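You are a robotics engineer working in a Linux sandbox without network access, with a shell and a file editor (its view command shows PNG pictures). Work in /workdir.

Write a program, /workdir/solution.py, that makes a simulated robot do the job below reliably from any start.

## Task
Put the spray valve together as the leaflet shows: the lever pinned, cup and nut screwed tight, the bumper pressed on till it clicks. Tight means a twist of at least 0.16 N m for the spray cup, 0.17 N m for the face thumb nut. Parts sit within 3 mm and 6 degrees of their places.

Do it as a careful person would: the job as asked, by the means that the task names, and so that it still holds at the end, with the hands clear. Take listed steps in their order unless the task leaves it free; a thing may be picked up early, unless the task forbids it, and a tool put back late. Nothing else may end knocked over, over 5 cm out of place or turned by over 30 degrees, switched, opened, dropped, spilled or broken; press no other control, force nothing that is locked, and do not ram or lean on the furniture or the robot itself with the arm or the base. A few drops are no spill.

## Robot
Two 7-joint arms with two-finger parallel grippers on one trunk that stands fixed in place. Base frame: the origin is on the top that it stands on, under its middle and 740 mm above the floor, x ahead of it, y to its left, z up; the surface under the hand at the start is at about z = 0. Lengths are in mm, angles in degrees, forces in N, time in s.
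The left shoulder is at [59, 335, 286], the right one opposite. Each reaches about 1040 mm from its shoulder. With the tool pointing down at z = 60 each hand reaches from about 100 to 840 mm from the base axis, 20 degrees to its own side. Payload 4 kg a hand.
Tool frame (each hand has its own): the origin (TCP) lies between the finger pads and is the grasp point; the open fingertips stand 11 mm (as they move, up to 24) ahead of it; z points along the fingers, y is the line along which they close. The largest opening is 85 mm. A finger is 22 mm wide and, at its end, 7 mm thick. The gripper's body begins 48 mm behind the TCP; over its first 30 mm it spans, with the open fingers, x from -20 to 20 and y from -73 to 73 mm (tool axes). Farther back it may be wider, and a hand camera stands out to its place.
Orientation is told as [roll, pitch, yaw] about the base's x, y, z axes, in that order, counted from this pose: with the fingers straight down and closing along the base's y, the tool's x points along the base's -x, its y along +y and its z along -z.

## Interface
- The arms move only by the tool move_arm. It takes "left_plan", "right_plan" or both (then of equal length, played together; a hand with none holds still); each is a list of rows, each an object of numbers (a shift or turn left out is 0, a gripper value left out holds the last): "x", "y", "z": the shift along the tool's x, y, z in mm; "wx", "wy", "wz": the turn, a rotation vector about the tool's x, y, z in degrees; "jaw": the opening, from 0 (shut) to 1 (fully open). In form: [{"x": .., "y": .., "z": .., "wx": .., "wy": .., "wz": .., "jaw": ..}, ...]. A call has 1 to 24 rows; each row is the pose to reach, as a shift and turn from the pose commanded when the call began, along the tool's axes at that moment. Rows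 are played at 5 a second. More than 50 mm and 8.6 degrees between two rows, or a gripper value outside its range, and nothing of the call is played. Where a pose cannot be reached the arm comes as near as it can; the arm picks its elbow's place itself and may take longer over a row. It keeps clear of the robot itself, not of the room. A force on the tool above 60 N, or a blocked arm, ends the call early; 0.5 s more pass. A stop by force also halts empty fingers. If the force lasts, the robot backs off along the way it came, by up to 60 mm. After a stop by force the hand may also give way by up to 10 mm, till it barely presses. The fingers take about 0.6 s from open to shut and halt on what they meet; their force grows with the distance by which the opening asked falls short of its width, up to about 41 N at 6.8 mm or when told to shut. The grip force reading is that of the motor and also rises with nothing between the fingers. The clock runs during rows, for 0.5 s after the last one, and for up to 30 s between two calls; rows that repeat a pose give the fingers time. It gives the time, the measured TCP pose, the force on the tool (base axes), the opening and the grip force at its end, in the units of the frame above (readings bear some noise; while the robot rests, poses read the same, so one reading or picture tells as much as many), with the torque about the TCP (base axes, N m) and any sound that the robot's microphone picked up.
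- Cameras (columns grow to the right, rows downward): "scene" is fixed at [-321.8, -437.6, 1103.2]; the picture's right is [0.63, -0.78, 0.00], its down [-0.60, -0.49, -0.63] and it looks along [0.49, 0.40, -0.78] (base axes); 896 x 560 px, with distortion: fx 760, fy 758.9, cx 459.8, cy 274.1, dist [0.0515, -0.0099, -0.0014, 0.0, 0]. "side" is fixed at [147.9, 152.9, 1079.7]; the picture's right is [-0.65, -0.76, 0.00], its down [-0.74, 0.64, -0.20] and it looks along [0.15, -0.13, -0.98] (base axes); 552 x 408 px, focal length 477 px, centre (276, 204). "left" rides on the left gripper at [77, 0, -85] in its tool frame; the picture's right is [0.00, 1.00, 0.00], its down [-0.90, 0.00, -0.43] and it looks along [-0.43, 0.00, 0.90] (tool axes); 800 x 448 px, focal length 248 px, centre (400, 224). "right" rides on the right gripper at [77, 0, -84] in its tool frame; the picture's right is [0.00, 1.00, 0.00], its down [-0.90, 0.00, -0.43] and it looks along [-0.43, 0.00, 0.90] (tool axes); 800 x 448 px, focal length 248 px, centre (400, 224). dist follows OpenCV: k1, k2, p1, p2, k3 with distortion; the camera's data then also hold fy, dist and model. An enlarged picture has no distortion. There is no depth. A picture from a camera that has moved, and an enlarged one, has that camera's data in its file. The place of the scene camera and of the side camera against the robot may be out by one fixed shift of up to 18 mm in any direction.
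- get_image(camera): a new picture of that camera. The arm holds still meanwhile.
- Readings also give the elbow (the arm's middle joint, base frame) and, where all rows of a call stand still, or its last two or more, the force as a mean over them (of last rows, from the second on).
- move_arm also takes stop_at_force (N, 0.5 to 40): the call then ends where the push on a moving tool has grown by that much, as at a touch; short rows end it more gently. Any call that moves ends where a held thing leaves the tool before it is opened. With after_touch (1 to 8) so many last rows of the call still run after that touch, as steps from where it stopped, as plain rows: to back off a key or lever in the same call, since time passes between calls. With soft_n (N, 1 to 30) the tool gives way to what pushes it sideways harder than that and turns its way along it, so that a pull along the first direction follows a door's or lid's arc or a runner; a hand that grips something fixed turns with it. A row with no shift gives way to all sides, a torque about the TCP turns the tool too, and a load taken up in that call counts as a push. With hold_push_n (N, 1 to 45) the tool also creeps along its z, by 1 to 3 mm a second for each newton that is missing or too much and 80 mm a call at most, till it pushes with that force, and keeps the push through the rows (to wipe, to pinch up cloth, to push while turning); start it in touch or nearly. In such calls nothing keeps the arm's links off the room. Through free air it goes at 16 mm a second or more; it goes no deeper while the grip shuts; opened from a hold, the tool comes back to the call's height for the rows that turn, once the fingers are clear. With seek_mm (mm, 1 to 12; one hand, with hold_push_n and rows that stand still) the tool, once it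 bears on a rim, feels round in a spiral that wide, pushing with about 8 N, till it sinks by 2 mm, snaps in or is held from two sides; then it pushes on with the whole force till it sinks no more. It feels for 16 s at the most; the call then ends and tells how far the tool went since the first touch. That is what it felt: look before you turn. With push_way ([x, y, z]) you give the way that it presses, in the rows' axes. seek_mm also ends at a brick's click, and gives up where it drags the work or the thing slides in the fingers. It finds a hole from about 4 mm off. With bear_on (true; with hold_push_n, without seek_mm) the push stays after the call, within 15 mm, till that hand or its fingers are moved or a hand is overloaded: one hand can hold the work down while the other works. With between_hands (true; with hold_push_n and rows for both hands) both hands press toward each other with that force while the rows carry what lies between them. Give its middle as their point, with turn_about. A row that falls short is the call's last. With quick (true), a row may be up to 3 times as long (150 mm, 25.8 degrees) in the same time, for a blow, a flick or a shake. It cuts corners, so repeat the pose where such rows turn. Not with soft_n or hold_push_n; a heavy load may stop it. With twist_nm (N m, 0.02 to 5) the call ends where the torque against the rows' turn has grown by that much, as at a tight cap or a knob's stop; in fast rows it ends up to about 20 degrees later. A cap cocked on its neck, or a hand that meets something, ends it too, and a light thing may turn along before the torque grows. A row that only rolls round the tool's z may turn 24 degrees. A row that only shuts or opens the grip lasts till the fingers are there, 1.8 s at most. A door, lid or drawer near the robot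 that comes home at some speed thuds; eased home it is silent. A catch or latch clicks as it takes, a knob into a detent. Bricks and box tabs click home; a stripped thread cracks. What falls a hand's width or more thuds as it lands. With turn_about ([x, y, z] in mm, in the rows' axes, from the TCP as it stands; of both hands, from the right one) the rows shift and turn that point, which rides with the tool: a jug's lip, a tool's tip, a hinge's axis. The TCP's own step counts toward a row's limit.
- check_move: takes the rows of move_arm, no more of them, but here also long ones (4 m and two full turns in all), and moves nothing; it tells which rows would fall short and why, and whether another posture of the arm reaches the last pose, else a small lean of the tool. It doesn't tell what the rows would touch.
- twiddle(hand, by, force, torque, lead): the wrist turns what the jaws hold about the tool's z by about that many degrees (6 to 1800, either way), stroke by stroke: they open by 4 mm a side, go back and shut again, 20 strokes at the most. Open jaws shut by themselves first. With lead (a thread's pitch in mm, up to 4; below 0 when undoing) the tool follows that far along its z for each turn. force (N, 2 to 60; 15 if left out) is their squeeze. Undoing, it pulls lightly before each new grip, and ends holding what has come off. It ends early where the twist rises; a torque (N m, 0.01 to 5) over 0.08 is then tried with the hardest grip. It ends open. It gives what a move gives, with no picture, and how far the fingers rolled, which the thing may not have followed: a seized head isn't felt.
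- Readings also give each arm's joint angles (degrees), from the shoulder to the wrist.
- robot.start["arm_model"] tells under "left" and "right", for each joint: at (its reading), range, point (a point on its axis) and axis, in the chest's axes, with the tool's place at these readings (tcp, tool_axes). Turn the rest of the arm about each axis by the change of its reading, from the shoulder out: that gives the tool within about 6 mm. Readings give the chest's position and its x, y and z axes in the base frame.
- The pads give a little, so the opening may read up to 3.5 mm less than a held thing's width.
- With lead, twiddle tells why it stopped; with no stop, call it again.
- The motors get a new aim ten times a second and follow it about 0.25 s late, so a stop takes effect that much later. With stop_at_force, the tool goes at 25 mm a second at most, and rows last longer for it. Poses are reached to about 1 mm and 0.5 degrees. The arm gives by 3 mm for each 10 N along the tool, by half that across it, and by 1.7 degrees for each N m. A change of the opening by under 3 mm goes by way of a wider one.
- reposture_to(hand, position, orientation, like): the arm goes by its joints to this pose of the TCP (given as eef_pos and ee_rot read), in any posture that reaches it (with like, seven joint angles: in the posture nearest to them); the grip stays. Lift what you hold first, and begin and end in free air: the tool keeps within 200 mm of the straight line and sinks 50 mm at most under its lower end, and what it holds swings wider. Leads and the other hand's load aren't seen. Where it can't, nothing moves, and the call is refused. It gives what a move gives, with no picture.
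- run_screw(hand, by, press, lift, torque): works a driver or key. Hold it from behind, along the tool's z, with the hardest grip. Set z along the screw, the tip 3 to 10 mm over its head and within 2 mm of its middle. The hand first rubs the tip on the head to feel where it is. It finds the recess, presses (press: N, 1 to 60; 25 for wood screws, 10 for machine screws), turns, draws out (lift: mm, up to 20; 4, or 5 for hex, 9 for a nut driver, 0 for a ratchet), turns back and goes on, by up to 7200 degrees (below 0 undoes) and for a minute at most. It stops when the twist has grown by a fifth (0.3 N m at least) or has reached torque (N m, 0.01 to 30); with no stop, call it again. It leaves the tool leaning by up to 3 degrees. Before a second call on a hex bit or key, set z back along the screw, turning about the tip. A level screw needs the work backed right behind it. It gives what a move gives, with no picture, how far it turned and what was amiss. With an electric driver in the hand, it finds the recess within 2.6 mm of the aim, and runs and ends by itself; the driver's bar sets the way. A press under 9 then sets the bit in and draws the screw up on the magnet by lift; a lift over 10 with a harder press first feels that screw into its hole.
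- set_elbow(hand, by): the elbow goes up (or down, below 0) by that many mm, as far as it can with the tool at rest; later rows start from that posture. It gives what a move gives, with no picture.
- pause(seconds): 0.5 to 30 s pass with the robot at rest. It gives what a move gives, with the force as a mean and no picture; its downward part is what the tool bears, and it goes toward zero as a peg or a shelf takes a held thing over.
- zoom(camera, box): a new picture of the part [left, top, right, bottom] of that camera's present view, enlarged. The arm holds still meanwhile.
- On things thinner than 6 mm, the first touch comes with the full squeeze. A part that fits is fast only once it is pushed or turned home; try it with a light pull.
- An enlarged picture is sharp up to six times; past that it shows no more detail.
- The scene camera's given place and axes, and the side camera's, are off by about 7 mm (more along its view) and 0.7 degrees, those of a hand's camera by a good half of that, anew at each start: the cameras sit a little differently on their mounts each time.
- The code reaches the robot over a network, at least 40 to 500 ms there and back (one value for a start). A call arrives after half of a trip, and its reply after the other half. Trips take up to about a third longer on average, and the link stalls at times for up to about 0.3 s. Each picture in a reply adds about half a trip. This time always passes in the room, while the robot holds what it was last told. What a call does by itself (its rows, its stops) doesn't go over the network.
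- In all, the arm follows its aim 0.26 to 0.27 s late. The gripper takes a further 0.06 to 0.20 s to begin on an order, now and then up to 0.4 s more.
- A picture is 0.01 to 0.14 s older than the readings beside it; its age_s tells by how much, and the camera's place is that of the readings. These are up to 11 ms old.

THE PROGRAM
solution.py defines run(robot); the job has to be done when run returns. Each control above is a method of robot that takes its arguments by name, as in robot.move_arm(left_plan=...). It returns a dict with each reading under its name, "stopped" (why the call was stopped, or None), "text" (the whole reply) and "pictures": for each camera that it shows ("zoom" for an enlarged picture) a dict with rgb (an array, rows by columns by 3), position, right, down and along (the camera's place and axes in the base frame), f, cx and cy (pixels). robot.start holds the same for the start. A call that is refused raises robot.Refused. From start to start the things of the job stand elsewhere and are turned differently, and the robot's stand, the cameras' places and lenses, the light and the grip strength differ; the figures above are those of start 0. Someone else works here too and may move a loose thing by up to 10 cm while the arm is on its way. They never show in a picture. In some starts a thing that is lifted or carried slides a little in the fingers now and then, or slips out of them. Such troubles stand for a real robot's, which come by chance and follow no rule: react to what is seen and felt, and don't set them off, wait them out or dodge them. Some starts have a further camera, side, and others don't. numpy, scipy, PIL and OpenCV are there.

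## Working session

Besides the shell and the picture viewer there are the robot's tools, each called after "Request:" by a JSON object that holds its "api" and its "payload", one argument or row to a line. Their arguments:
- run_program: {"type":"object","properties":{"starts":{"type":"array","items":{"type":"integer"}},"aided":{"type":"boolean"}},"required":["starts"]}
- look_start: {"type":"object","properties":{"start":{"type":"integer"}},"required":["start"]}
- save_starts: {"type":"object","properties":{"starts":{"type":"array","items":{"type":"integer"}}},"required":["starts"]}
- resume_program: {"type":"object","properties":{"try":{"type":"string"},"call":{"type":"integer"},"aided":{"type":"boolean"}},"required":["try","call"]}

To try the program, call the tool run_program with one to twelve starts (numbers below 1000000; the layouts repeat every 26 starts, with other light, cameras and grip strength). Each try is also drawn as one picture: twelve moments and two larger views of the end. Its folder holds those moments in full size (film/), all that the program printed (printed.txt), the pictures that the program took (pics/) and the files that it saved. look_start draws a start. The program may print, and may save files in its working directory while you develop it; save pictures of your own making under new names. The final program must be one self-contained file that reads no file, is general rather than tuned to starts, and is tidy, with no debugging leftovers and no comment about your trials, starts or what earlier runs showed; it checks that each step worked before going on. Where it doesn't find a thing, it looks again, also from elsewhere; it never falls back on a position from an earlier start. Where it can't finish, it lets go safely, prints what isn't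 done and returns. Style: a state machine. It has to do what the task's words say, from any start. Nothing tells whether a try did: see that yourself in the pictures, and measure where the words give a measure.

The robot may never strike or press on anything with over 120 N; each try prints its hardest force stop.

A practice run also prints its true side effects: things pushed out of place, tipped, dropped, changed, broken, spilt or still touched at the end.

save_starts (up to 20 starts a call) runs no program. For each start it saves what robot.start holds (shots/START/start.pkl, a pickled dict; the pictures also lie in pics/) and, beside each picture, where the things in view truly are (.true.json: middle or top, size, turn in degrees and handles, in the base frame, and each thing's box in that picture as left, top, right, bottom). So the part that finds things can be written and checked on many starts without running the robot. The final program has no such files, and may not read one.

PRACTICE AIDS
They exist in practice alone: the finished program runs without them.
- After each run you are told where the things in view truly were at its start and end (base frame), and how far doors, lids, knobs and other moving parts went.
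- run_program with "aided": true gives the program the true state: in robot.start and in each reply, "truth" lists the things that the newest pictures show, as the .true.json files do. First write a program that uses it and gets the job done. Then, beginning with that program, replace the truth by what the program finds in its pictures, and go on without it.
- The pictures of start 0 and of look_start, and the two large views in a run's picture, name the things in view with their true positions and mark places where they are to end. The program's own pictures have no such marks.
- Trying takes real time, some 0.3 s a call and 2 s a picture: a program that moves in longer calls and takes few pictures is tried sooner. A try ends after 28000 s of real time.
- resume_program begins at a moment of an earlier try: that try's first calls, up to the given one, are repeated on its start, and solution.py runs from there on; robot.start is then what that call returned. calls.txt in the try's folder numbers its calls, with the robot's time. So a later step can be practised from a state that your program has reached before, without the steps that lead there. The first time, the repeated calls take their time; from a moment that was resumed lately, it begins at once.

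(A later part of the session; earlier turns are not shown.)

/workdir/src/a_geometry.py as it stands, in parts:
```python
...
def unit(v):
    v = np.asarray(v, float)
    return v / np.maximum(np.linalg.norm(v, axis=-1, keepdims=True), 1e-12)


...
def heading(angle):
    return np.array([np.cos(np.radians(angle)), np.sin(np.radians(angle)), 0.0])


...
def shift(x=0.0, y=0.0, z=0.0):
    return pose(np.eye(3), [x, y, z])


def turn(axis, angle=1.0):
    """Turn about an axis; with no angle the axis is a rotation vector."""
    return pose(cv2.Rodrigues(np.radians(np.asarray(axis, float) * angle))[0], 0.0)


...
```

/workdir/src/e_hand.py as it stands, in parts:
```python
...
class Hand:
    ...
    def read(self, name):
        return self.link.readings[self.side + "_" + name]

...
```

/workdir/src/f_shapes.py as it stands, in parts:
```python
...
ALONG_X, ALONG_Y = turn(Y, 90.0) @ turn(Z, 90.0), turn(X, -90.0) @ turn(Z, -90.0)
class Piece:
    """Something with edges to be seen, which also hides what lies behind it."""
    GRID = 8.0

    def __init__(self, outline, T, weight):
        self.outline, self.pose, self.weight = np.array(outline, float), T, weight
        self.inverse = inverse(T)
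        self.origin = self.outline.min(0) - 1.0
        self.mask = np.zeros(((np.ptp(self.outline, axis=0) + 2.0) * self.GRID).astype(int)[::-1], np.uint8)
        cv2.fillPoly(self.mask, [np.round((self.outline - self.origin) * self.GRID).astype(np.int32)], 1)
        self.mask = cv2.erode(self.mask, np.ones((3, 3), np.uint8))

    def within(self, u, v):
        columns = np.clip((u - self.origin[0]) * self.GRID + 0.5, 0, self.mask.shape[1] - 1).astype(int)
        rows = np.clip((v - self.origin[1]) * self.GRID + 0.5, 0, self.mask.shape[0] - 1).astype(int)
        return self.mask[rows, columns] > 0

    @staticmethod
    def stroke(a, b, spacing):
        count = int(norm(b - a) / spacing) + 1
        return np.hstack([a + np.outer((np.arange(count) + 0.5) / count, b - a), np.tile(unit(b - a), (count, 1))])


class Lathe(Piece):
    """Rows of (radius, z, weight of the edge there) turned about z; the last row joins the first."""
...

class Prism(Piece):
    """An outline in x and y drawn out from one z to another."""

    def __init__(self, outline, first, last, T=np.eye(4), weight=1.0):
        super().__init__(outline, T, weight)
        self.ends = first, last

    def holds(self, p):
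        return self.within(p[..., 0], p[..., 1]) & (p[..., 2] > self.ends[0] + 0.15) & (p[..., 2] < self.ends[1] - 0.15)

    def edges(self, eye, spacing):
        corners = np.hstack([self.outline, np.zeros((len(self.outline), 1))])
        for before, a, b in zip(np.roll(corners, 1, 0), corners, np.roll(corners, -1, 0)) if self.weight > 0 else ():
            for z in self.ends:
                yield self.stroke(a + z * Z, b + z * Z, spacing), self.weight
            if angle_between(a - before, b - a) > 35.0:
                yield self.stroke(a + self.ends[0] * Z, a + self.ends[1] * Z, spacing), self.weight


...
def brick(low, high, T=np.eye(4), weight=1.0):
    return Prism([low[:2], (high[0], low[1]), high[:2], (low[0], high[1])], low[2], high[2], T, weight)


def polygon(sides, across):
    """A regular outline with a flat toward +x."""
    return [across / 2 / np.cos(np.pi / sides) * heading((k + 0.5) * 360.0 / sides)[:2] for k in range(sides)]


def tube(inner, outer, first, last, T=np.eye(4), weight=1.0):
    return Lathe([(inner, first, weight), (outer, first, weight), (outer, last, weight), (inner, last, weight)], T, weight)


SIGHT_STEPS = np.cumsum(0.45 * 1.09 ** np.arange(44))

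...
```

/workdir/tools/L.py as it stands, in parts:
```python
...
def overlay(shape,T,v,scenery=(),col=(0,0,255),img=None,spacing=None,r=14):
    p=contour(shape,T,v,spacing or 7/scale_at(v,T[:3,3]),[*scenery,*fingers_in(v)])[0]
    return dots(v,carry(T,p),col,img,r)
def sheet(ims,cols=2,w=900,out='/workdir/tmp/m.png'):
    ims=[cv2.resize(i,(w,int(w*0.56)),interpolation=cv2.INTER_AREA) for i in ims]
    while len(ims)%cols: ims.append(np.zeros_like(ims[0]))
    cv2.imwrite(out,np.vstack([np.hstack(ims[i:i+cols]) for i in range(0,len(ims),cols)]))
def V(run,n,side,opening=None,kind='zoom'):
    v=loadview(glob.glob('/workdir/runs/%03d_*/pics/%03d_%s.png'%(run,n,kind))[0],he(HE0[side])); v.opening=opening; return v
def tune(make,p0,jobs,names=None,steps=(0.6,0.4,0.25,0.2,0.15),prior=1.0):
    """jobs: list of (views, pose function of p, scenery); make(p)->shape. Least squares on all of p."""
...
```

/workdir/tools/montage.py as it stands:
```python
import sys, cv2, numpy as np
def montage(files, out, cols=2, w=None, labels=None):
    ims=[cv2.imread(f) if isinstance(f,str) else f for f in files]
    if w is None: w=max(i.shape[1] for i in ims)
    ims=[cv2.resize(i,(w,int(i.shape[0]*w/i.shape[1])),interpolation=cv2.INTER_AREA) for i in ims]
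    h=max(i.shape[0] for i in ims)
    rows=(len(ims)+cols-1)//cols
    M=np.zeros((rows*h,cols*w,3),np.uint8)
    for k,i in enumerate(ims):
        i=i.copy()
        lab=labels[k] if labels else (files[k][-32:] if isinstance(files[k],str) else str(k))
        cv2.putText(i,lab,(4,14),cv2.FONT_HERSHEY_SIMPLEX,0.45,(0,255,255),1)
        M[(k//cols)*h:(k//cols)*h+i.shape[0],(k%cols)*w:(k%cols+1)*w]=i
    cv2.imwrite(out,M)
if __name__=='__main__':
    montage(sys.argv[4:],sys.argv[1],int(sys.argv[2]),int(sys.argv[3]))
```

View /workdir/tmp/m.png

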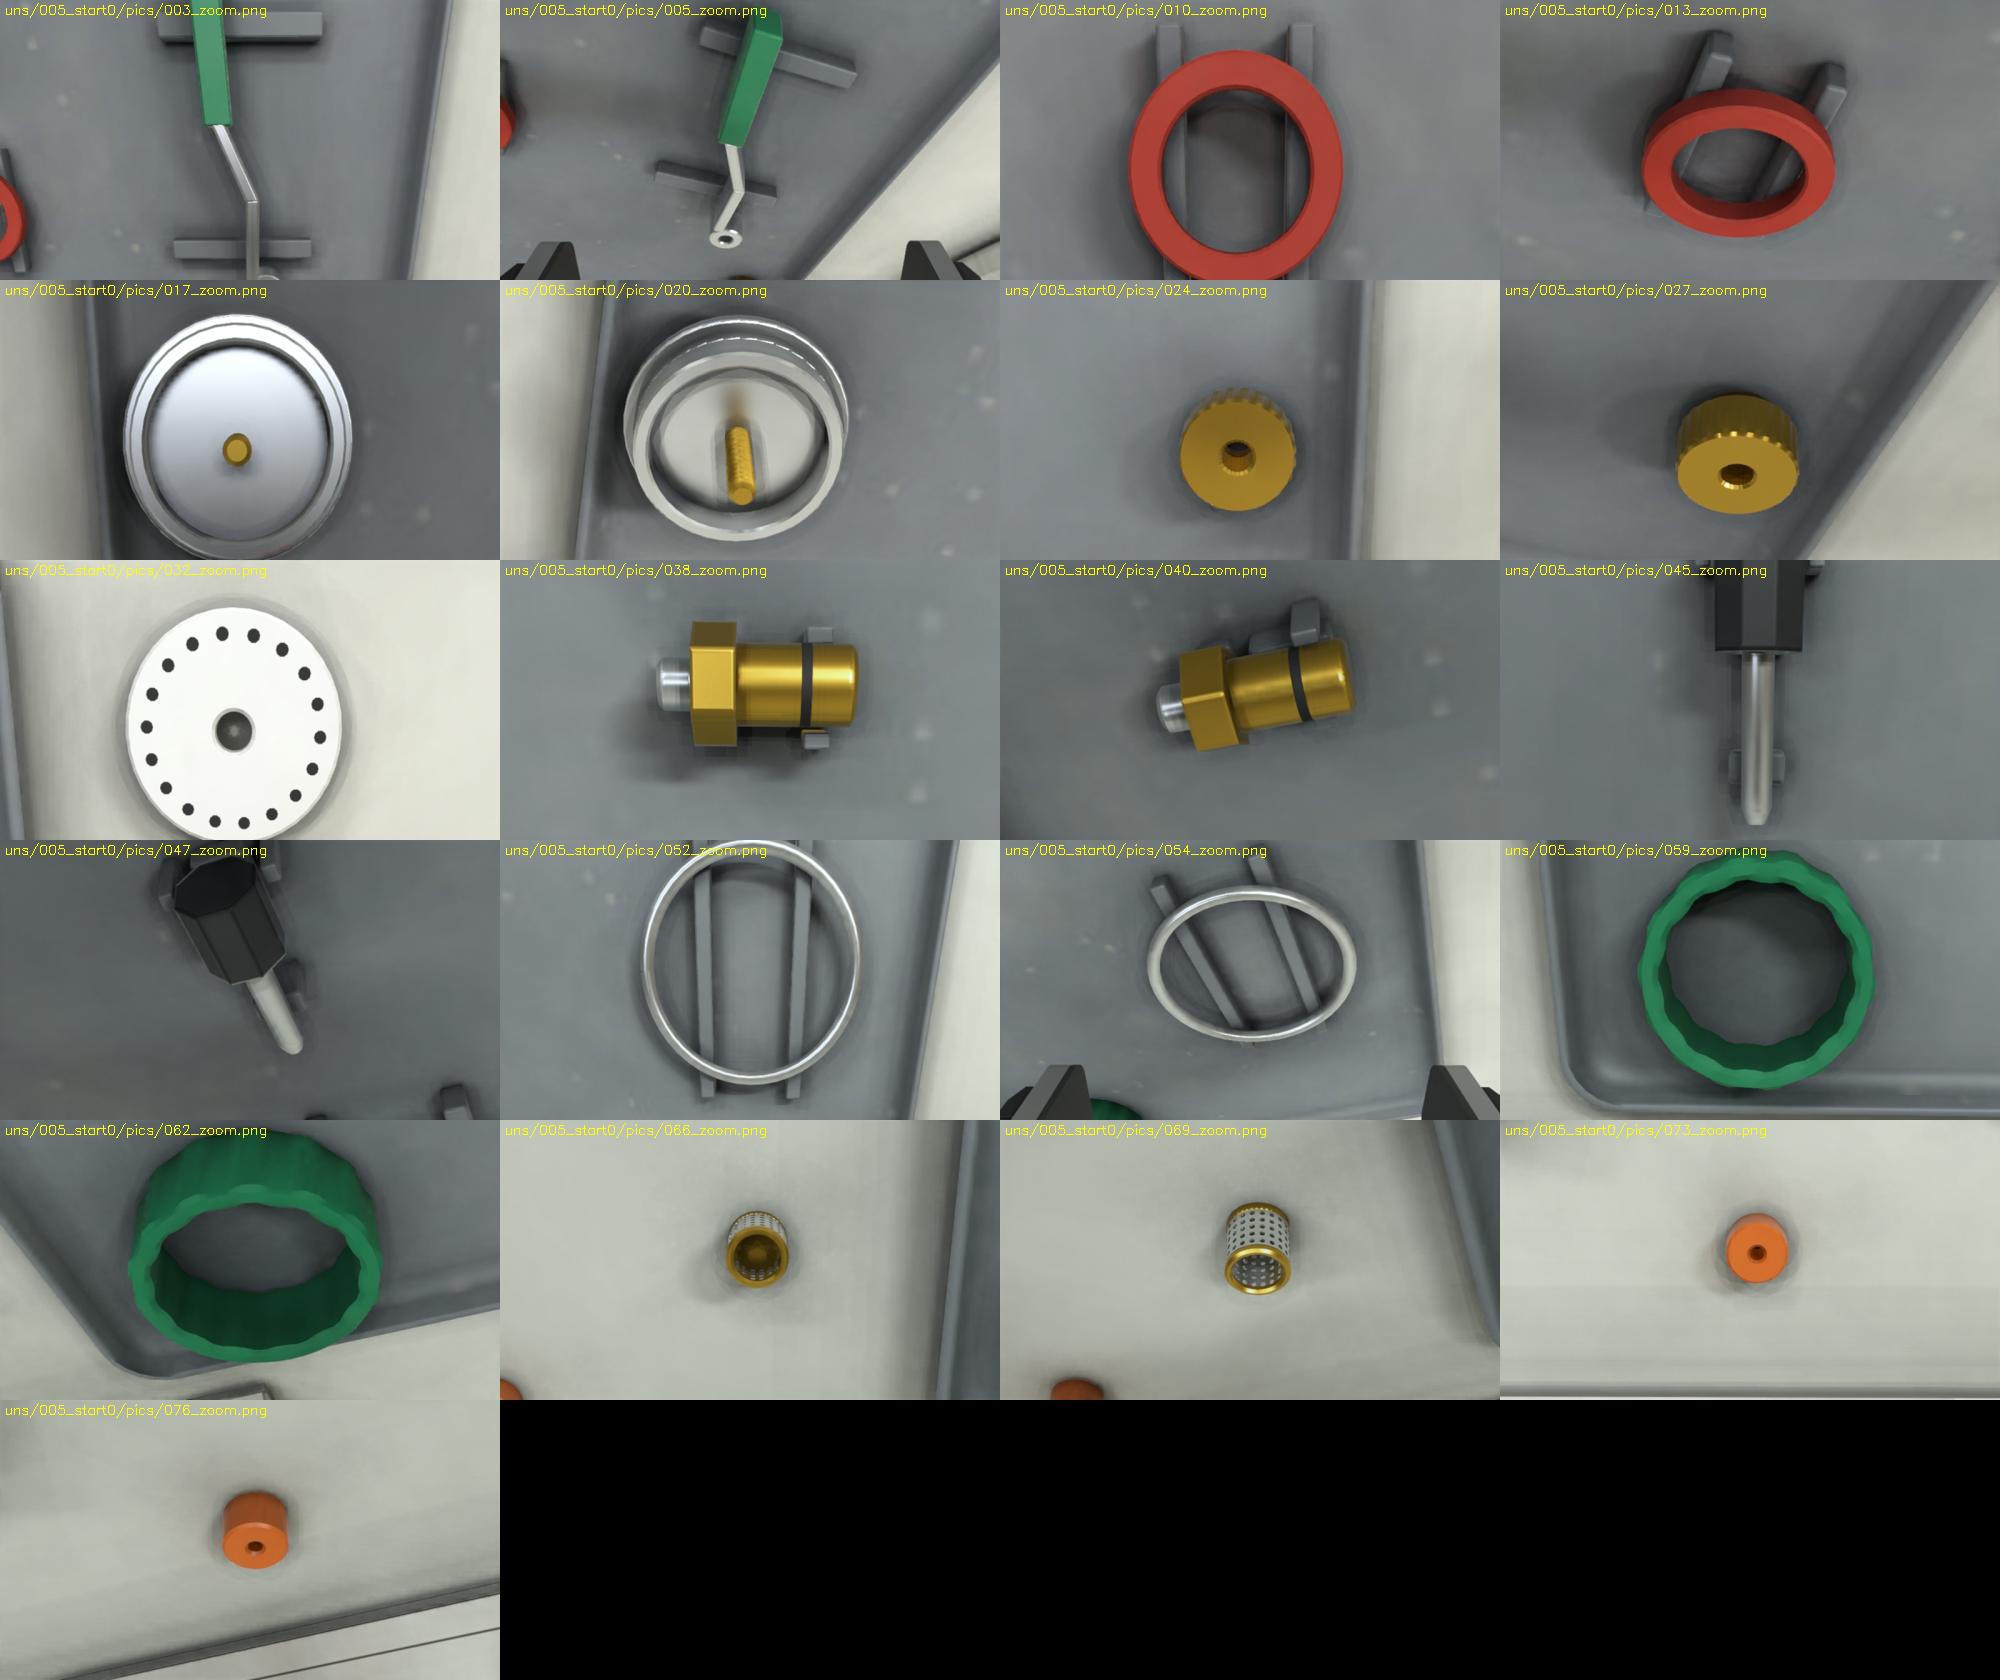

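```bash
cd /workdir; python - <<'E'
s=open('src/f_shapes.py').read()
s=s.replace('''    GRID = 8.0

''','''    GRID = 8.0
    paint = "plain"

''')
s=s.replace('''class Prism(Piece):''','''class Hoop(Lathe):
    """A ring of round wire."""

    def __init__(self, radius, wire):
        super().__init__([(radius + wire * heading(a)[0], wire * heading(a)[1], 0) for a in range(0, 360, 30)])
        self.radius, self.wire = radius, wire

    def edges(self, eye, spacing):
        out = np.array([heading(a) for a in np.arange(0, 360, np.degrees(spacing / self.radius))])
        along = np.cross(Z, out)
        aside = unit(np.cross(along, eye - self.radius * out))
        return ((np.hstack([self.radius * out + side * self.wire * aside, along]), 1.0) for side in (-1, 1))


class Prism(Piece):''')
s=s.replace('''SIGHT_STEPS =''','''def painted(paint, piece):
    piece.paint = paint
    return piece


SIGHT_STEPS =''')
open('src/f_shapes.py','w').write(s)
E
cat > tmp/tb.py <<'E'
exec(open('tools/L.py').read())
def body(p):
    x,y,yaw,pt,pw,pl,hz,hr,cr,bz0,bz1,bw,colr,colz,tr,tz,br,bf,bzc,bR,bb,hx,hzz,er,eh,e0,e1,ew,bx=p
    ears=[]
    for a,b in((e0,e1),(-e1,-e0)):
        ears+= [tube(eh,er,a,b,shift(hx,0,hzz)@ALONG_Y), brick([14,a,hzz-ew],[hx-er+1.5,b,hzz+ew],weight=0.6)]
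    return [brick([-pl,-pw,0],[pl,pw,pt]), Prism(polygon(6,hr),pt,hz,weight=0.2), painted('black',Lathe([(0,hz,0),(cr,hz,.5),(cr,bz0,0),(0,bz0,0)])),
      brick([-bx,-bw,bz0],[bx,bw,bz1],weight=0.3), Lathe([(9,bz1,0),(colr,bz1,0),(colr,colz,.5),(9,colz,0)],weight=.5),
      painted('brass',Lathe([(br,colz-2,0),(tr,colz-2,0),(tr,colz,1),(tr,tz-.4,1.5),(br,tz,1.5)],weight=1.5)),
      Lathe([(bb,12,0),(bR,12,0),(bR,bf-.4,1),(bb,bf,1)],shift(z=bzc)@ALONG_X),*ears]
names='x y yaw pt pw pl hz hr cr bz0 bz1 bw colr colz tr tz br bf bzc bR bb hx hzz er eh e0 e1 ew bx'.split()
p0=[421,144,163,16,60,75,28,26,14,114,156,15,13.5,167.7,10.9,179.7,7.15,26.3,131.2,14.95,7.25,38.3,158,8,3.3,9,12,6,15]
vs=[V(4,n,'left',85) for n in (4,5,9,10,13,14,19,20,23,24,29,30,33,34,39,40)]
if __name__=='__main__':
    p=tune(body,p0,[(vs,lambda p:shift(p[0],p[1])@turn(Z,p[2]),())],names,steps=(1.2,0.8,0.5,0.3,0.2))
    pickle.dump(p,open('tmp/pb.pkl','wb'))
    T=shift(p[0],p[1])@turn(Z,p[2])
    sheet([overlay(body(p),T,vs[i],r=11) for i in (0,2,4,11,12,14)],2,800)
E
time python tmp/tb.py
```

```text
support 0.39 x=421.12 y=144.21 yaw=162.68 pt=18.49 pw=59.74 pl=74.34 hz=28.02 hr=26.11 cr=14.80 bz0=114.10 bz1=156.47 bw=14.41 colr=13.37 colz=168.08 tr=10.93 tz=179.61 br=7.11 bf=25.56 bzc=131.33 bR=14.94 bb=7.21 hx=37.99 hzz=157.96 er=7.72 eh=3.87 e0=8.65 e1=12.36 ew=6.22 bx=13.89
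real	2m2.201s
user	2m1.136s
sys	0m0.583s
```

View /workdir/tmp/m.png

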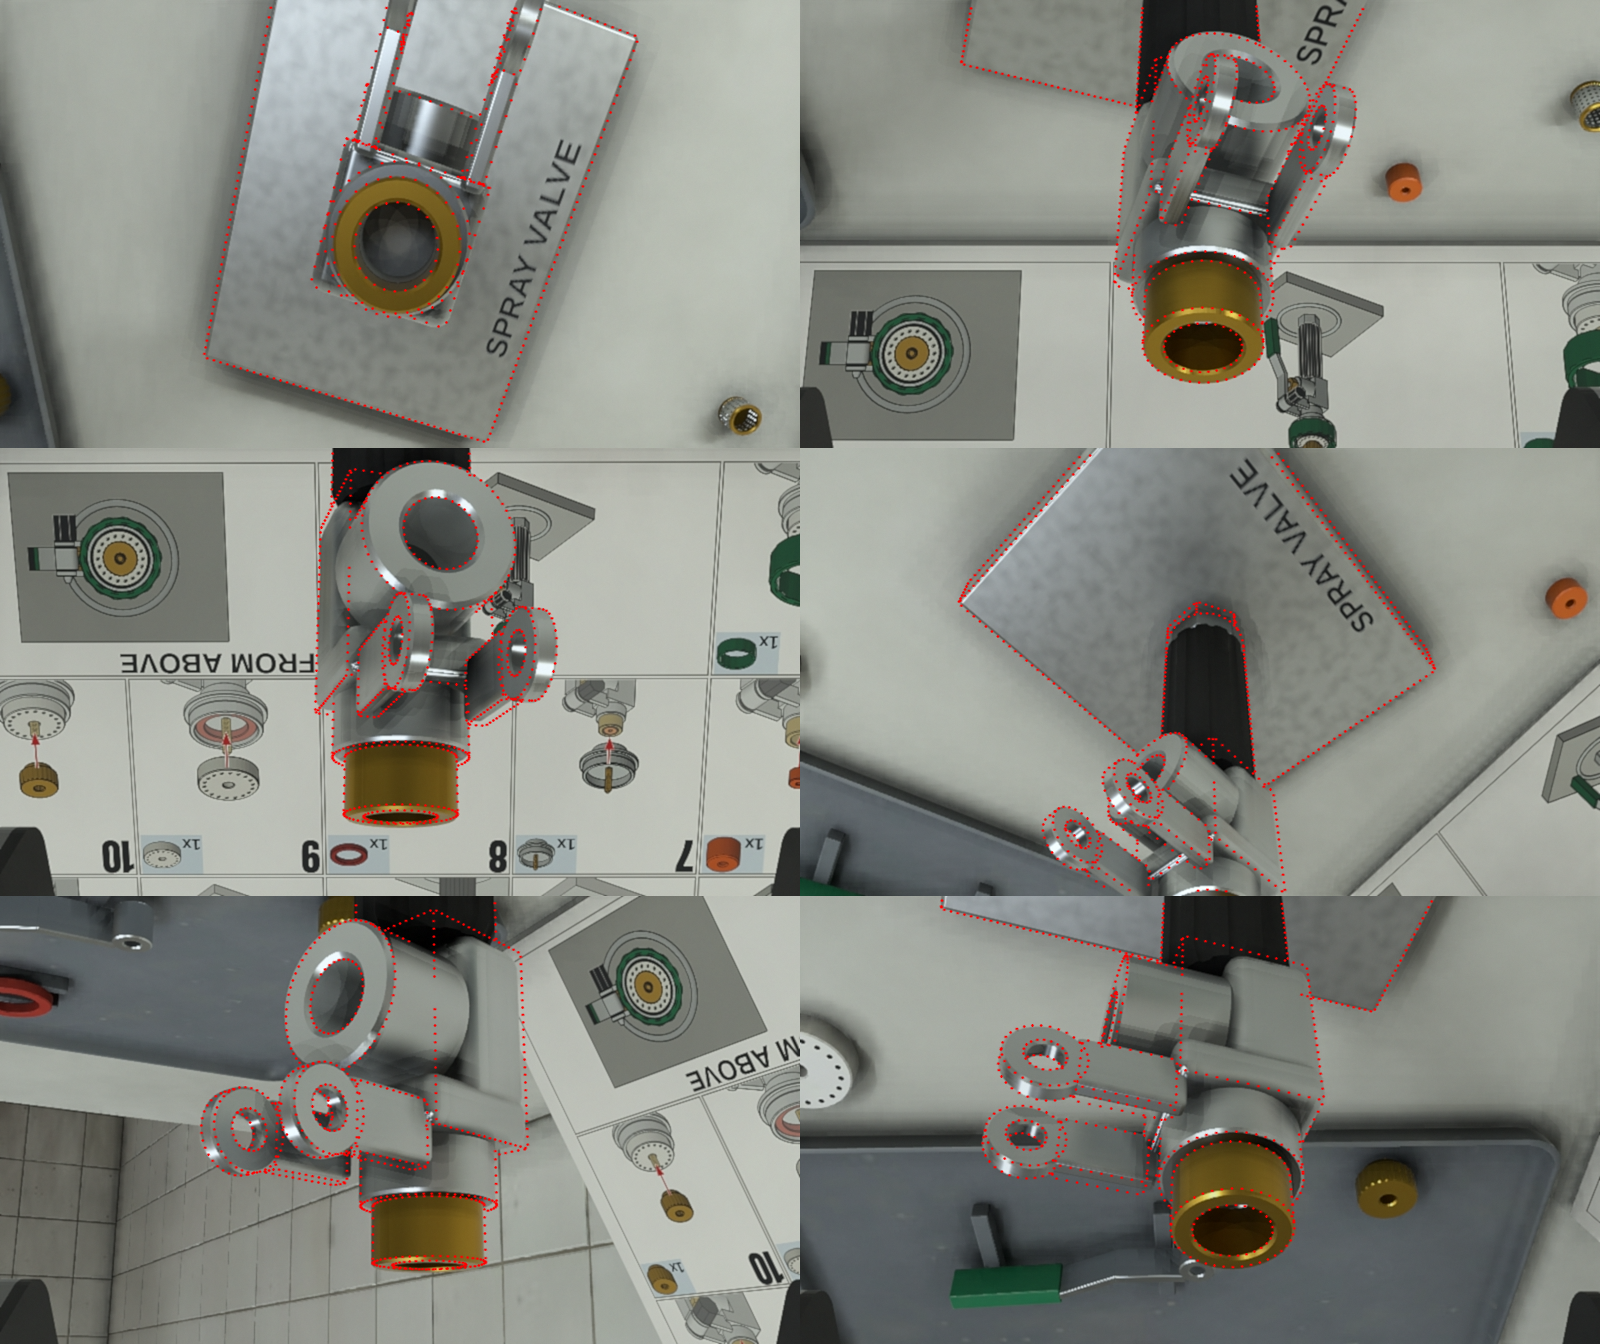

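```bash
cd /workdir; cat > tmp/tp.py <<'E'
exec(open('tools/L.py').read())
def lever(p):
    x,y,yaw,ax,ay,bx,by,hw,hh,kx,ky,ex,ey,er,eh,ez,sw,sh,ry=p
    def bar(a,b,w,h,wt=1.0):
        a,b=np.array(a),np.array(b); n=unit(b-a)[::-1]*[-1,1]*w
        return Prism([a-n,b-n,b+n,a+n],-h,h,weight=wt)
    return [bar((ax,ay),(bx,by),hw,hh),bar((bx,by),(kx,ky),sw,sh,.7),bar((kx,ky),(ex-3,ry),sw,sh,.7),tube(eh,er,-ez,ez,shift(ex,ey))]
def cart(p):
    x,y,z,yaw,b0,br,h0,h1,af,r,t,o0,o1=p
    return [Lathe([(0,b0,0),(br-.6,b0,.6),(br,b0+.6,0),(br,h0,0),(0,h0,0)],ALONG_X,.6),Prism(polygon(6,af),h0,h1,ALONG_X),
      Lathe([(0,h1,0),(r,h1,.5),(r,o0,.7),(r,o1,.7),(r,t-1,0),(r-1,t,1),(0,t,0)],ALONG_X)]
def pin(p):
    x,y,z,yaw,h0,h1,af,r,t0,t1,r1=p
    return [Prism(polygon(8,af),h0,h1,ALONG_X),Lathe([(0,h1,0),(r,h1,.5),(r,t0,0),(r1,t1,1),(0,t1,0)],ALONG_X)]
def cup(p):
    x,y,fr,f0,f1,sr,s1,wr,wi,wt,fl,st,str_=p
    return [Lathe([(11.5,0,0),(15,0,0),(15,f0,0),(fr,f0,.5),(fr,f1,1),(sr,f1,0),(sr,s1,.6),(wr,s1,0),(wr,wt,1),(wi,wt,1),(wi,fl,.4),(0,fl,0),(0,12,0),(11.5,12,0)]),
            Lathe([(0,fl,0),(str_,fl,0),(str_,st-.8,.5),(str_-.8,st,1),(0,st,0)])]
tb=lambda p:[tube(p[2],p[3],0,p[4])]
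J={'lever':(lever,'x y yaw ax ay bx by hw hh kx ky ex ey er eh ez sw sh ry',[358,-79,0,-60,-12.7,-10,-8.7,5,8,16,3.7,52.5,9.3,8,3.3,6,2,6,3.7],lambda p:shift(p[0],p[1],20)@turn(Z,p[2]),[(5,3,'right',85),(5,5,'right',85),(16,98,'right',24),(16,99,'right',24),(4,39,'left',85),(4,29,'left',85)]),
'cart':(cart,'x y z yaw b0 br h0 h1 af r t o0 o1',[291,403,19,89,-18,4.5,-12,-4,21,6.8,18,8,10],lambda p:shift(*p[:3])@turn(Z,p[3]),[(5,38,'left',85),(5,40,'left',85),(14,32,'left',34),(14,35,'left',34)]),
'pin':(pin,'x y z yaw h0 h1 af r t0 t1 r1',[299,510,18,-1,-24,-6,16,3,21,24,2],lambda p:shift(*p[:3])@turn(Z,p[3]),[(5,45,'left',85),(5,47,'left',85),(16,81,'left',28),(16,83,'left',28)]),
'cup':(cup,'x y fr f0 f1 sr s1 wr wi wt fl st str',[274,-230,27,12,16,25.5,22,23.5,20.5,30,19,46,3],lambda p:shift(p[0],p[1],4),[(5,17,'right',85),(5,20,'right',85)]),
'gasket':(tb,'x y ri ro h',[380,-190,14,20,6],lambda p:shift(p[0],p[1],12),[(5,10,'right',85),(5,13,'right',85)]),
'nut':(tb,'x y ri ro h',[490,-33,3.5,12.5,16],lambda p:shift(p[0],p[1],4),[(5,24,'right',85),(5,27,'right',85)]),
'face':(tb,'x y ri ro h',[261,35,3.5,20,11],lambda p:shift(p[0],p[1],0),[(5,32,'right',85),(4,39,'left',85),(4,40,'left',85)]),
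'bumper':(tb,'x y ri ro h',[510,381,25,29,22],lambda p:shift(p[0],p[1],4),[(5,59,'left',85),(5,62,'left',85)]),
'strainer':(tb,'x y ri ro h',[502,287,5,6.7,14],lambda p:shift(p[0],p[1],0),[(5,66,'left',85),(5,69,'left',85)]),
'restrictor':(tb,'x y ri ro h',[541,225,1.8,6.5,10],lambda p:shift(p[0],p[1],0),[(5,73,'left',85),(5,76,'left',85)]),
'ring':(lambda p:[Hoop(p[3],p[4])],'x y z R w',[414,519,14.5,39.5,2.5],lambda p:shift(*p[:3]),[(5,52,'left',85),(5,54,'left',85)])}
ims=[]
for k in sys.argv[1:]:
    mk,names,p0,pf,vs=J[k]; vs=[V(*a) for a in vs]
    print(k,end=' '); p=tune(mk,p0,[(vs,pf,())],names.split(),steps=(1.0,0.7,0.5,0.3,0.2))
    ims+=[overlay(mk(p),pf(p),v,r=12) for v in vs[:4]]
sheet(ims,4,500)
E
time python tmp/tp.py lever cart pin cup gasket nut face bumper strainer restrictor ring
```

```text
lever support 0.41 x=358.10 y=-79.09 yaw=0.06 ax=-59.85 ay=-12.64 bx=-9.92 by=-8.73 hw=4.82 hh=7.66 kx=16.10 ky=3.46 ex=52.29 ey=9.14 er=7.97 eh=3.12 ez=7.42 sw=2.17 sh=7.05 ry=4.00
cart support 0.56 x=291.80 y=403.04 z=18.74 yaw=89.13 b0=-17.71 br=4.51 h0=-11.74 h1=-4.02 af=20.16 r=6.93 t=17.97 o0=7.83 o1=9.75
pin support 0.60 x=299.54 y=510.12 z=17.50 yaw=-1.09 h0=-23.62 h1=-5.95 af=15.43 r=2.99 t0=20.98 t1=24.14 r1=1.84
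cup support 0.64 x=274.94 y=-229.71 fr=26.81 f0=12.19 f1=15.43 sr=25.83 s1=22.64 wr=23.89 wi=21.14 wt=27.44 fl=18.60 st=45.76 str=2.88
gasket support 0.78 x=380.80 y=-189.89 ri=13.99 ro=19.94 h=5.12
nut support 0.49 x=490.41 y=-32.91 ri=3.33 ro=11.98 h=16.13
face support 0.68 x=261.80 y=35.67 ri=3.37 ro=19.84 h=11.50
bumper support 0.38 x=509.68 y=381.28 ri=24.13 ro=29.33 h=21.18
strainer support 0.70 x=501.83 y=287.28 ri=4.96 ro=6.54 h=13.25
restrictor support 0.76 x=540.63 y=224.94 ri=1.49 ro=6.48 h=9.41
ring support 0.50 x=414.57 y=518.37 z=15.22 R=39.01 w=1.64
real	0m35.886s
user	0m35.124s
sys	0m0.526s
```

View /workdir/tmp/m.png

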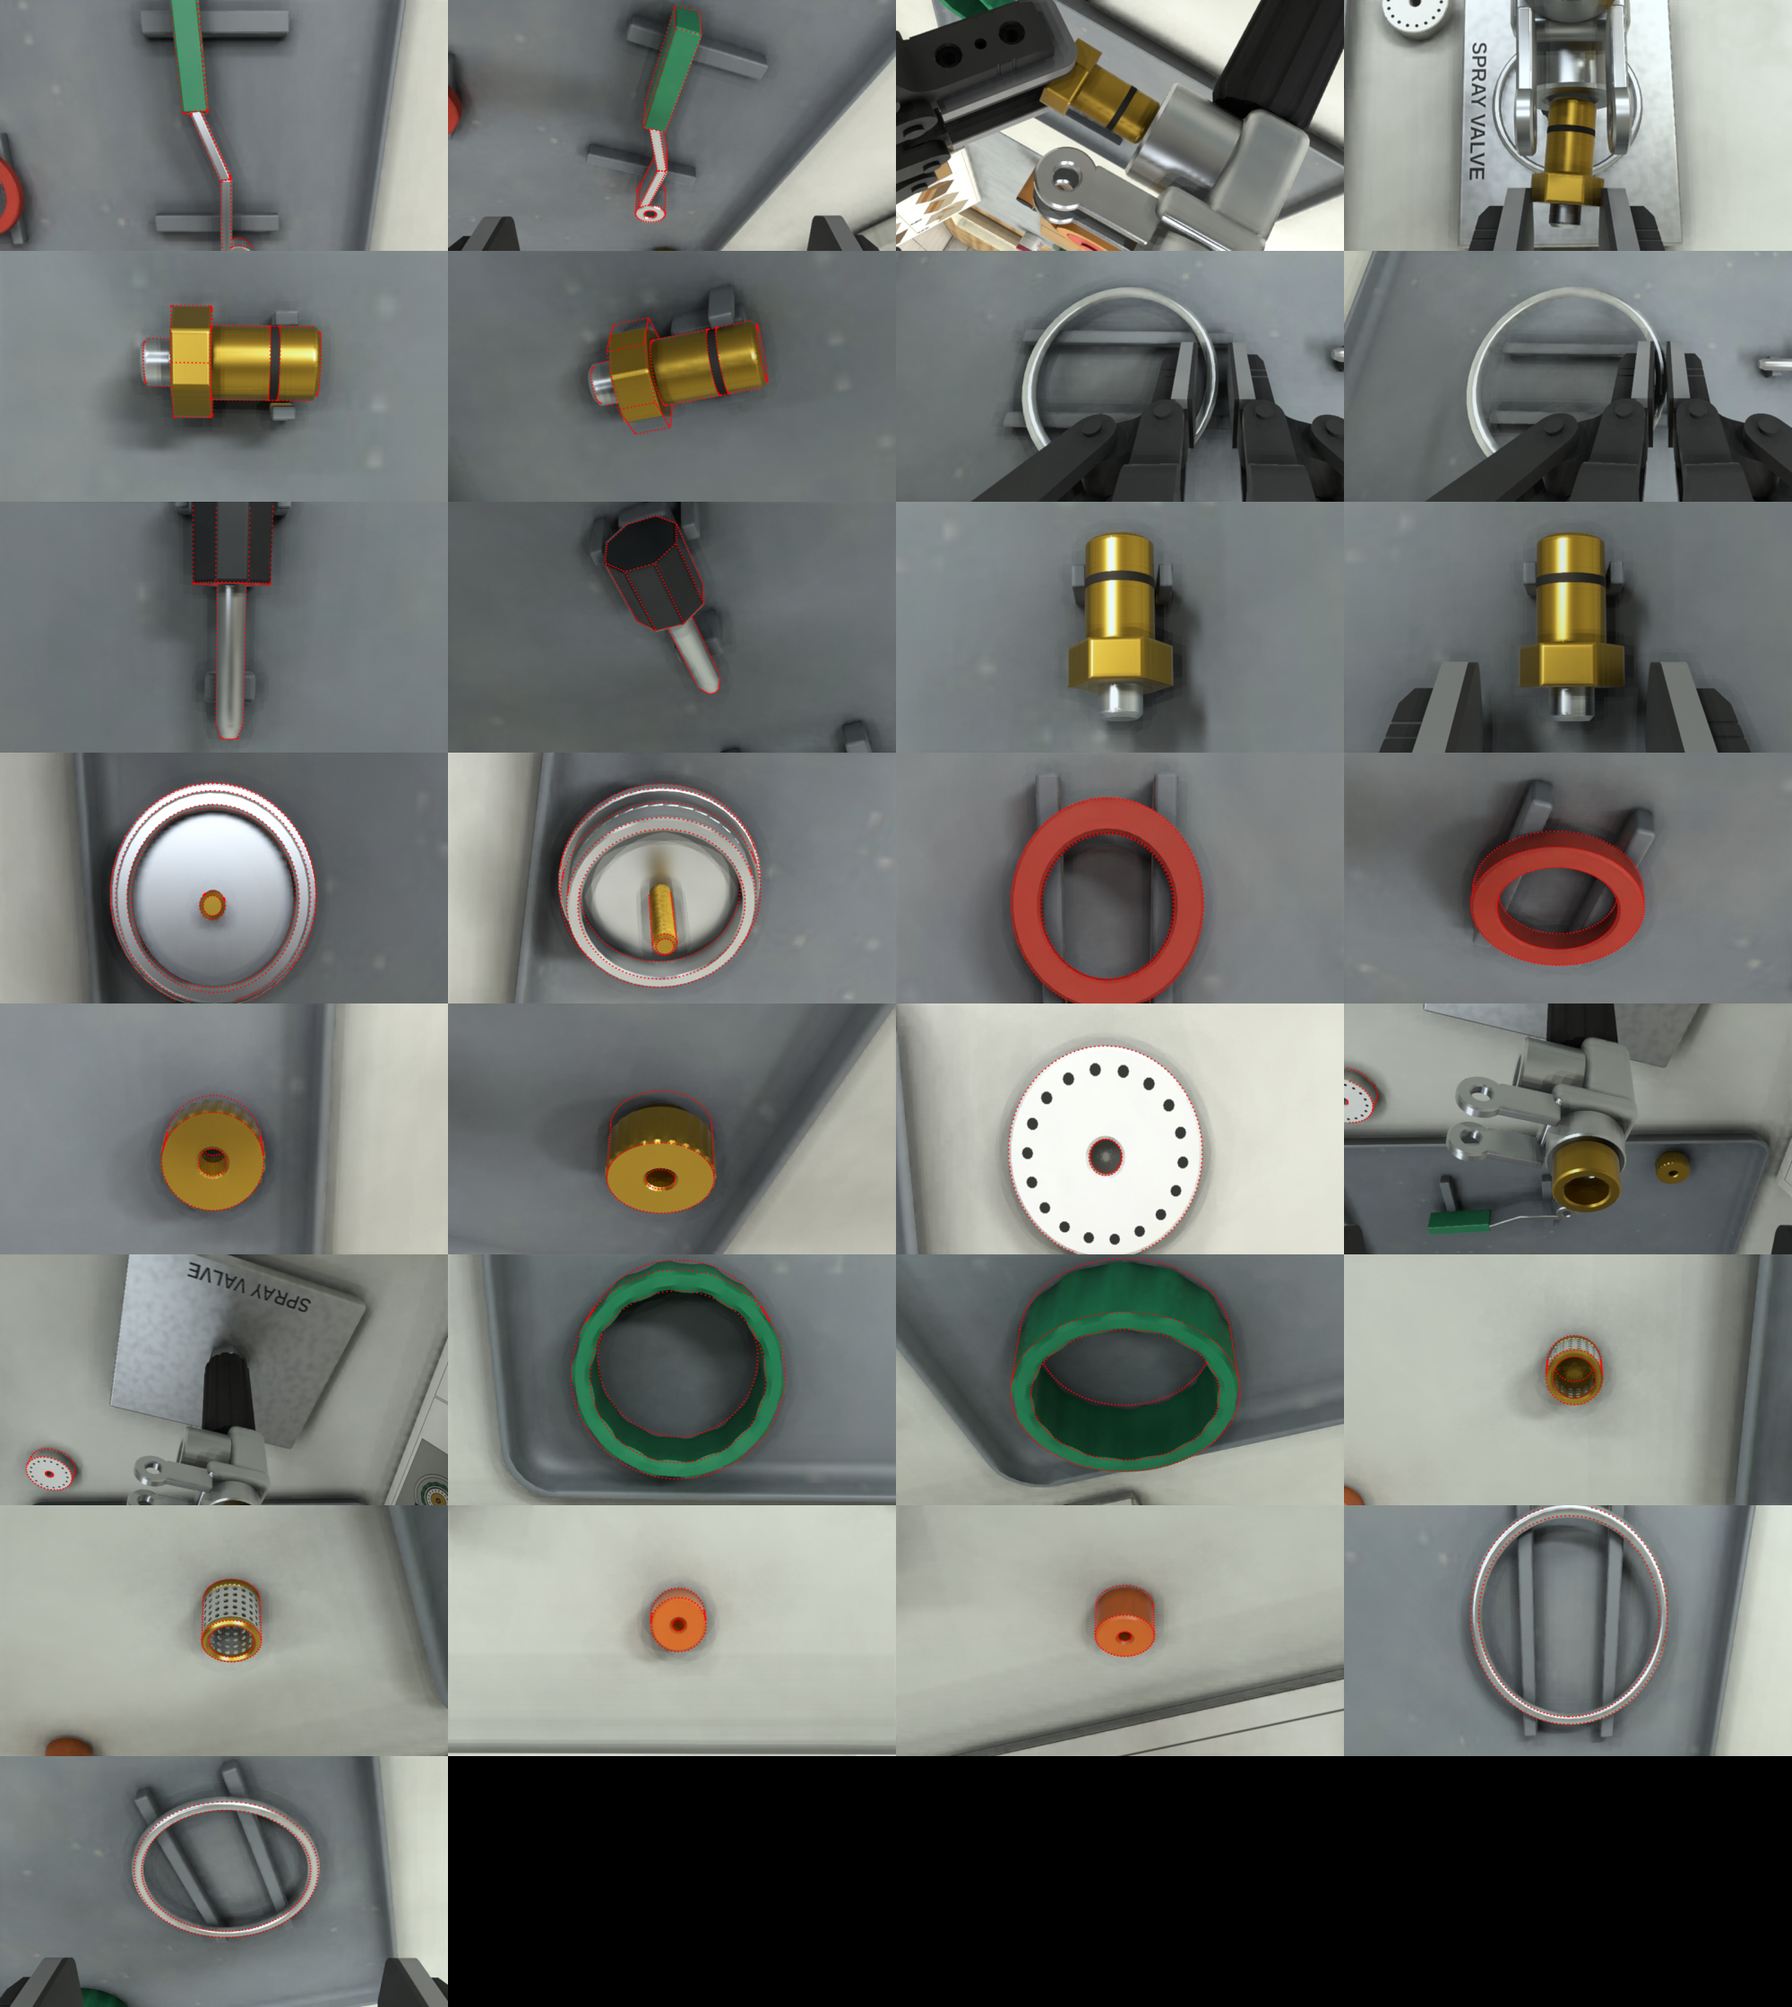

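```bash
cd /workdir; for r in 026 028 030 031 032 033 034 035; do echo $r $(ls runs/${r}_start0/pics | grep -E "zoom.png" | cut -d_ -f1 | tr '\n' ' '); done; python tools/montage.py tmp/m.png 4 500 $(ls runs/026_start0/pics/*_zoom.png | head -6) $(ls runs/032_start0/pics/*_zoom.png | head -6)
```

```text
026 349 351 354
028 366 368 369 371 374 378
030 402 408 409
031 411 418 421 430 435 436 442 443 445 449 454 463 471 472 474 475
032 485 489 494 498 499 503 508 511
033 505 536 539
034 542 550 552 558 567 571 572 574 577 580 583
035 565 574 578 579 581 584 587 590
```

View /workdir/tmp/m.png

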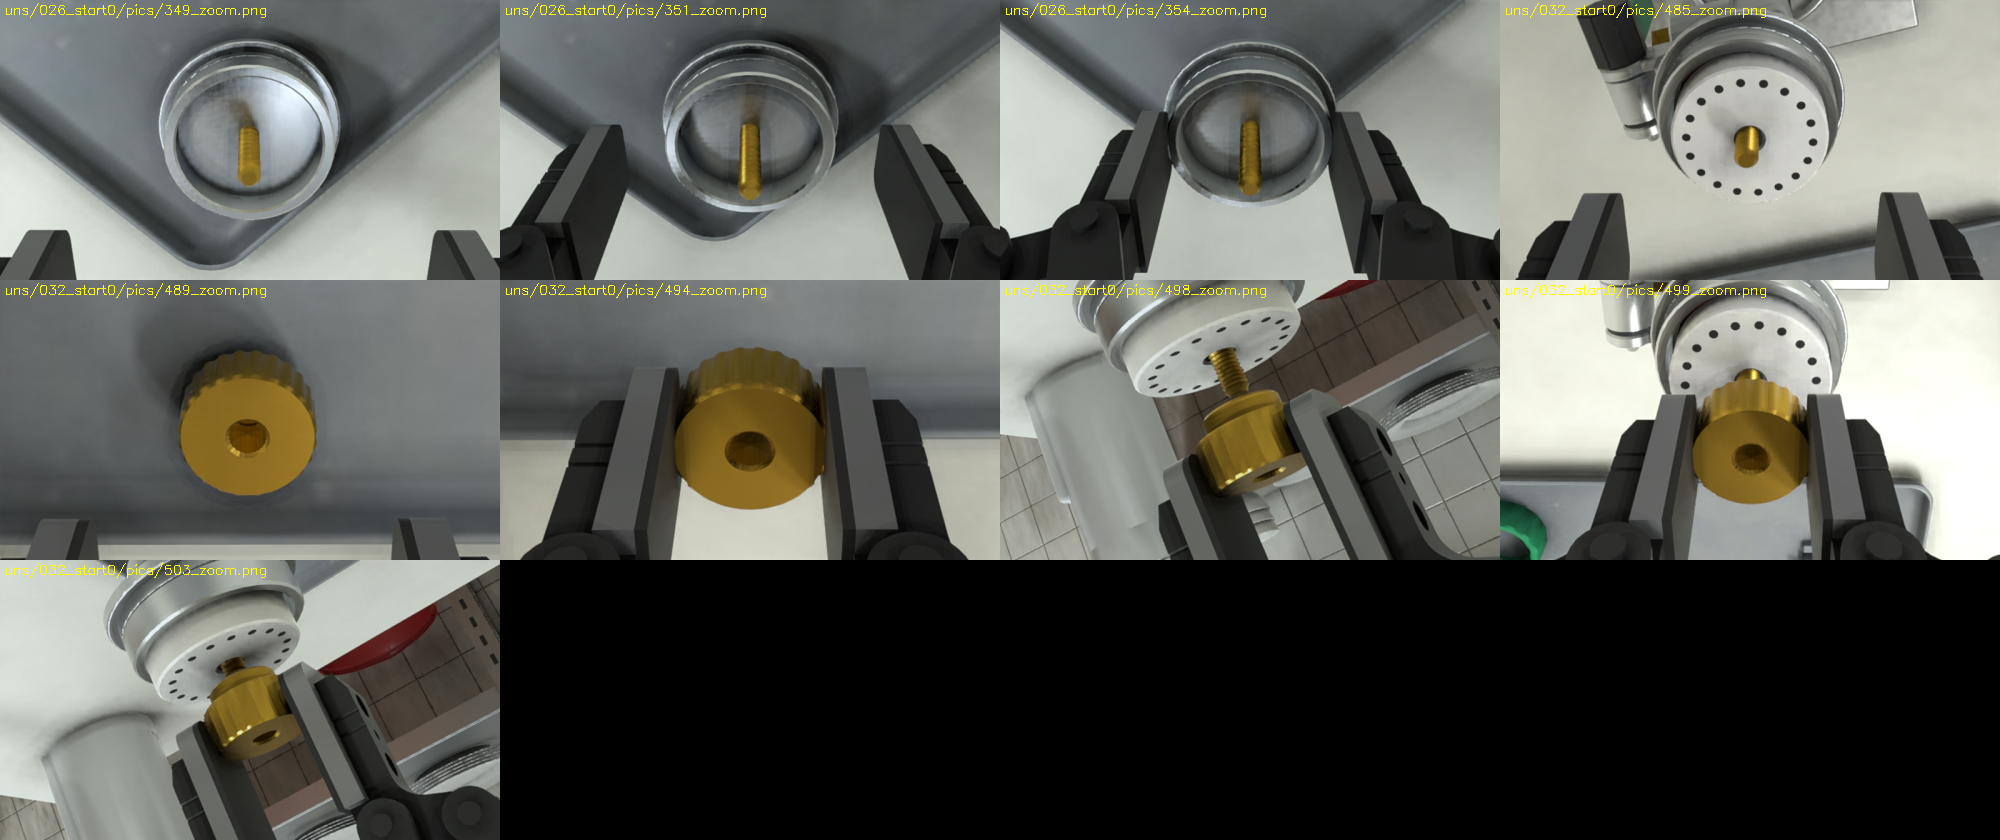

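```bash
cd /workdir; cat > tmp/tp2.py <<'E'
src=open('tmp/tp.py').read(); exec(src[:src.index("ims=[]")])
def cup(p):
    fr,f0,f1,wr,l0,lr,wt,wi,fl,st,sr=p[:11]
    return [Lathe([(11.5,0,0),(15,0,0),(15,f0,0),(fr,f0,.5),(fr,f1,1),(wr,f1,0),(wr,l0,0),(lr,l0,0),(lr,wt,1),(wi,wt,1),(wi,fl,.4),(0,fl,0),(0,12,0),(11.5,12,0)]),
            Lathe([(0,fl,0),(sr,fl,0),(sr,st-.8,.5),(sr-.8,st,1),(0,st,0)])]
a=[V(5,17,'right',85),V(5,20,'right',85)]; b=[V(26,349,'left',74),V(26,351,'left',74)]
p=tune(cup,[26.8,12,15.4,24,27,24,29.7,21,19,45.8,2.9,274.9,-229.7,274.5,-230],[(a,lambda p:shift(p[11],p[12],4),()),(b,lambda p:shift(p[13],p[14],4),())],'fr f0 f1 wr l0 lr wt wi fl st sr x y x y'.split(),steps=(.6,.4,.3,.2))
ims=[overlay(cup(p),shift(p[11],p[12],4),a[1],r=10),overlay(cup(p),shift(p[13],p[14],4),b[1],r=10)]
nut=lambda p:[Lathe([(p[0],0,0),(9,0,.5),(9,p[1],0),(p[2],p[1],1),(p[2],p[3],1),(p[0],p[3],1)])]
a=[V(5,24,'right',85),V(5,27,'right',85)]
p=tune(nut,[3.5,5,12.2,16,490.4,-32.9],[(a,lambda p:shift(p[4],p[5],4),())],'ri k0 ro h x y'.split(),steps=(.6,.4,.3,.2))
ims+=[overlay(nut(p),shift(p[4],p[5],4),a[1],r=10)]
def cart(p):
    x,y,z,yaw,b0,br,h0,h1,af,r,t,o0,o1=p
    return [Lathe([(0,b0,0),(br-.6,b0,.6),(br,b0+.6,0),(br,h0,0),(0,h0,0)],ALONG_X,.6),Prism(polygon(6,af),h0,h1,ALONG_X@turn(Z,30)),
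      Lathe([(0,h1,0),(r,h1,.5),(r,o0,.7),(r,o1,.7),(r,t-1,0),(r-1,t,1),(0,t,0)],ALONG_X)]
a=[V(5,38,'left',85),V(5,40,'left',85),V(16,81,'left',34),V(16,83,'left',34)]
pf=lambda p:shift(*p[:3])@turn(Z,p[3])
p=tune(cart,[291.5,403,19,89,-18,4.5,-12,-4,18.2,6.9,18,8,10],[(a,pf,())],J['cart'][1].split(),steps=(.6,.4,.3,.2))
ims+=[overlay(cart(p),pf(p),a[2],r=10)]
sheet(ims,2,700)
E
time python tmp/tp2.py
```

```text
support 0.63 fr=26.85 f0=12.43 f1=15.27 wr=23.98 l0=26.96 lr=23.92 wt=27.45 wi=21.15 fl=18.57 st=45.67 sr=2.85 x=274.97 y=-229.71 x=274.11 y=-229.84
support 0.60 ri=3.30 k0=5.15 ro=12.01 h=16.17 x=490.36 y=-32.93
support 0.60 x=291.78 y=402.97 z=18.37 yaw=88.99 b0=-17.64 br=4.48 h0=-12.01 h1=-4.02 af=17.98 r=6.92 t=17.97 o0=7.82 o1=9.73
real	0m20.586s
user	0m19.788s
sys	0m0.290s
```

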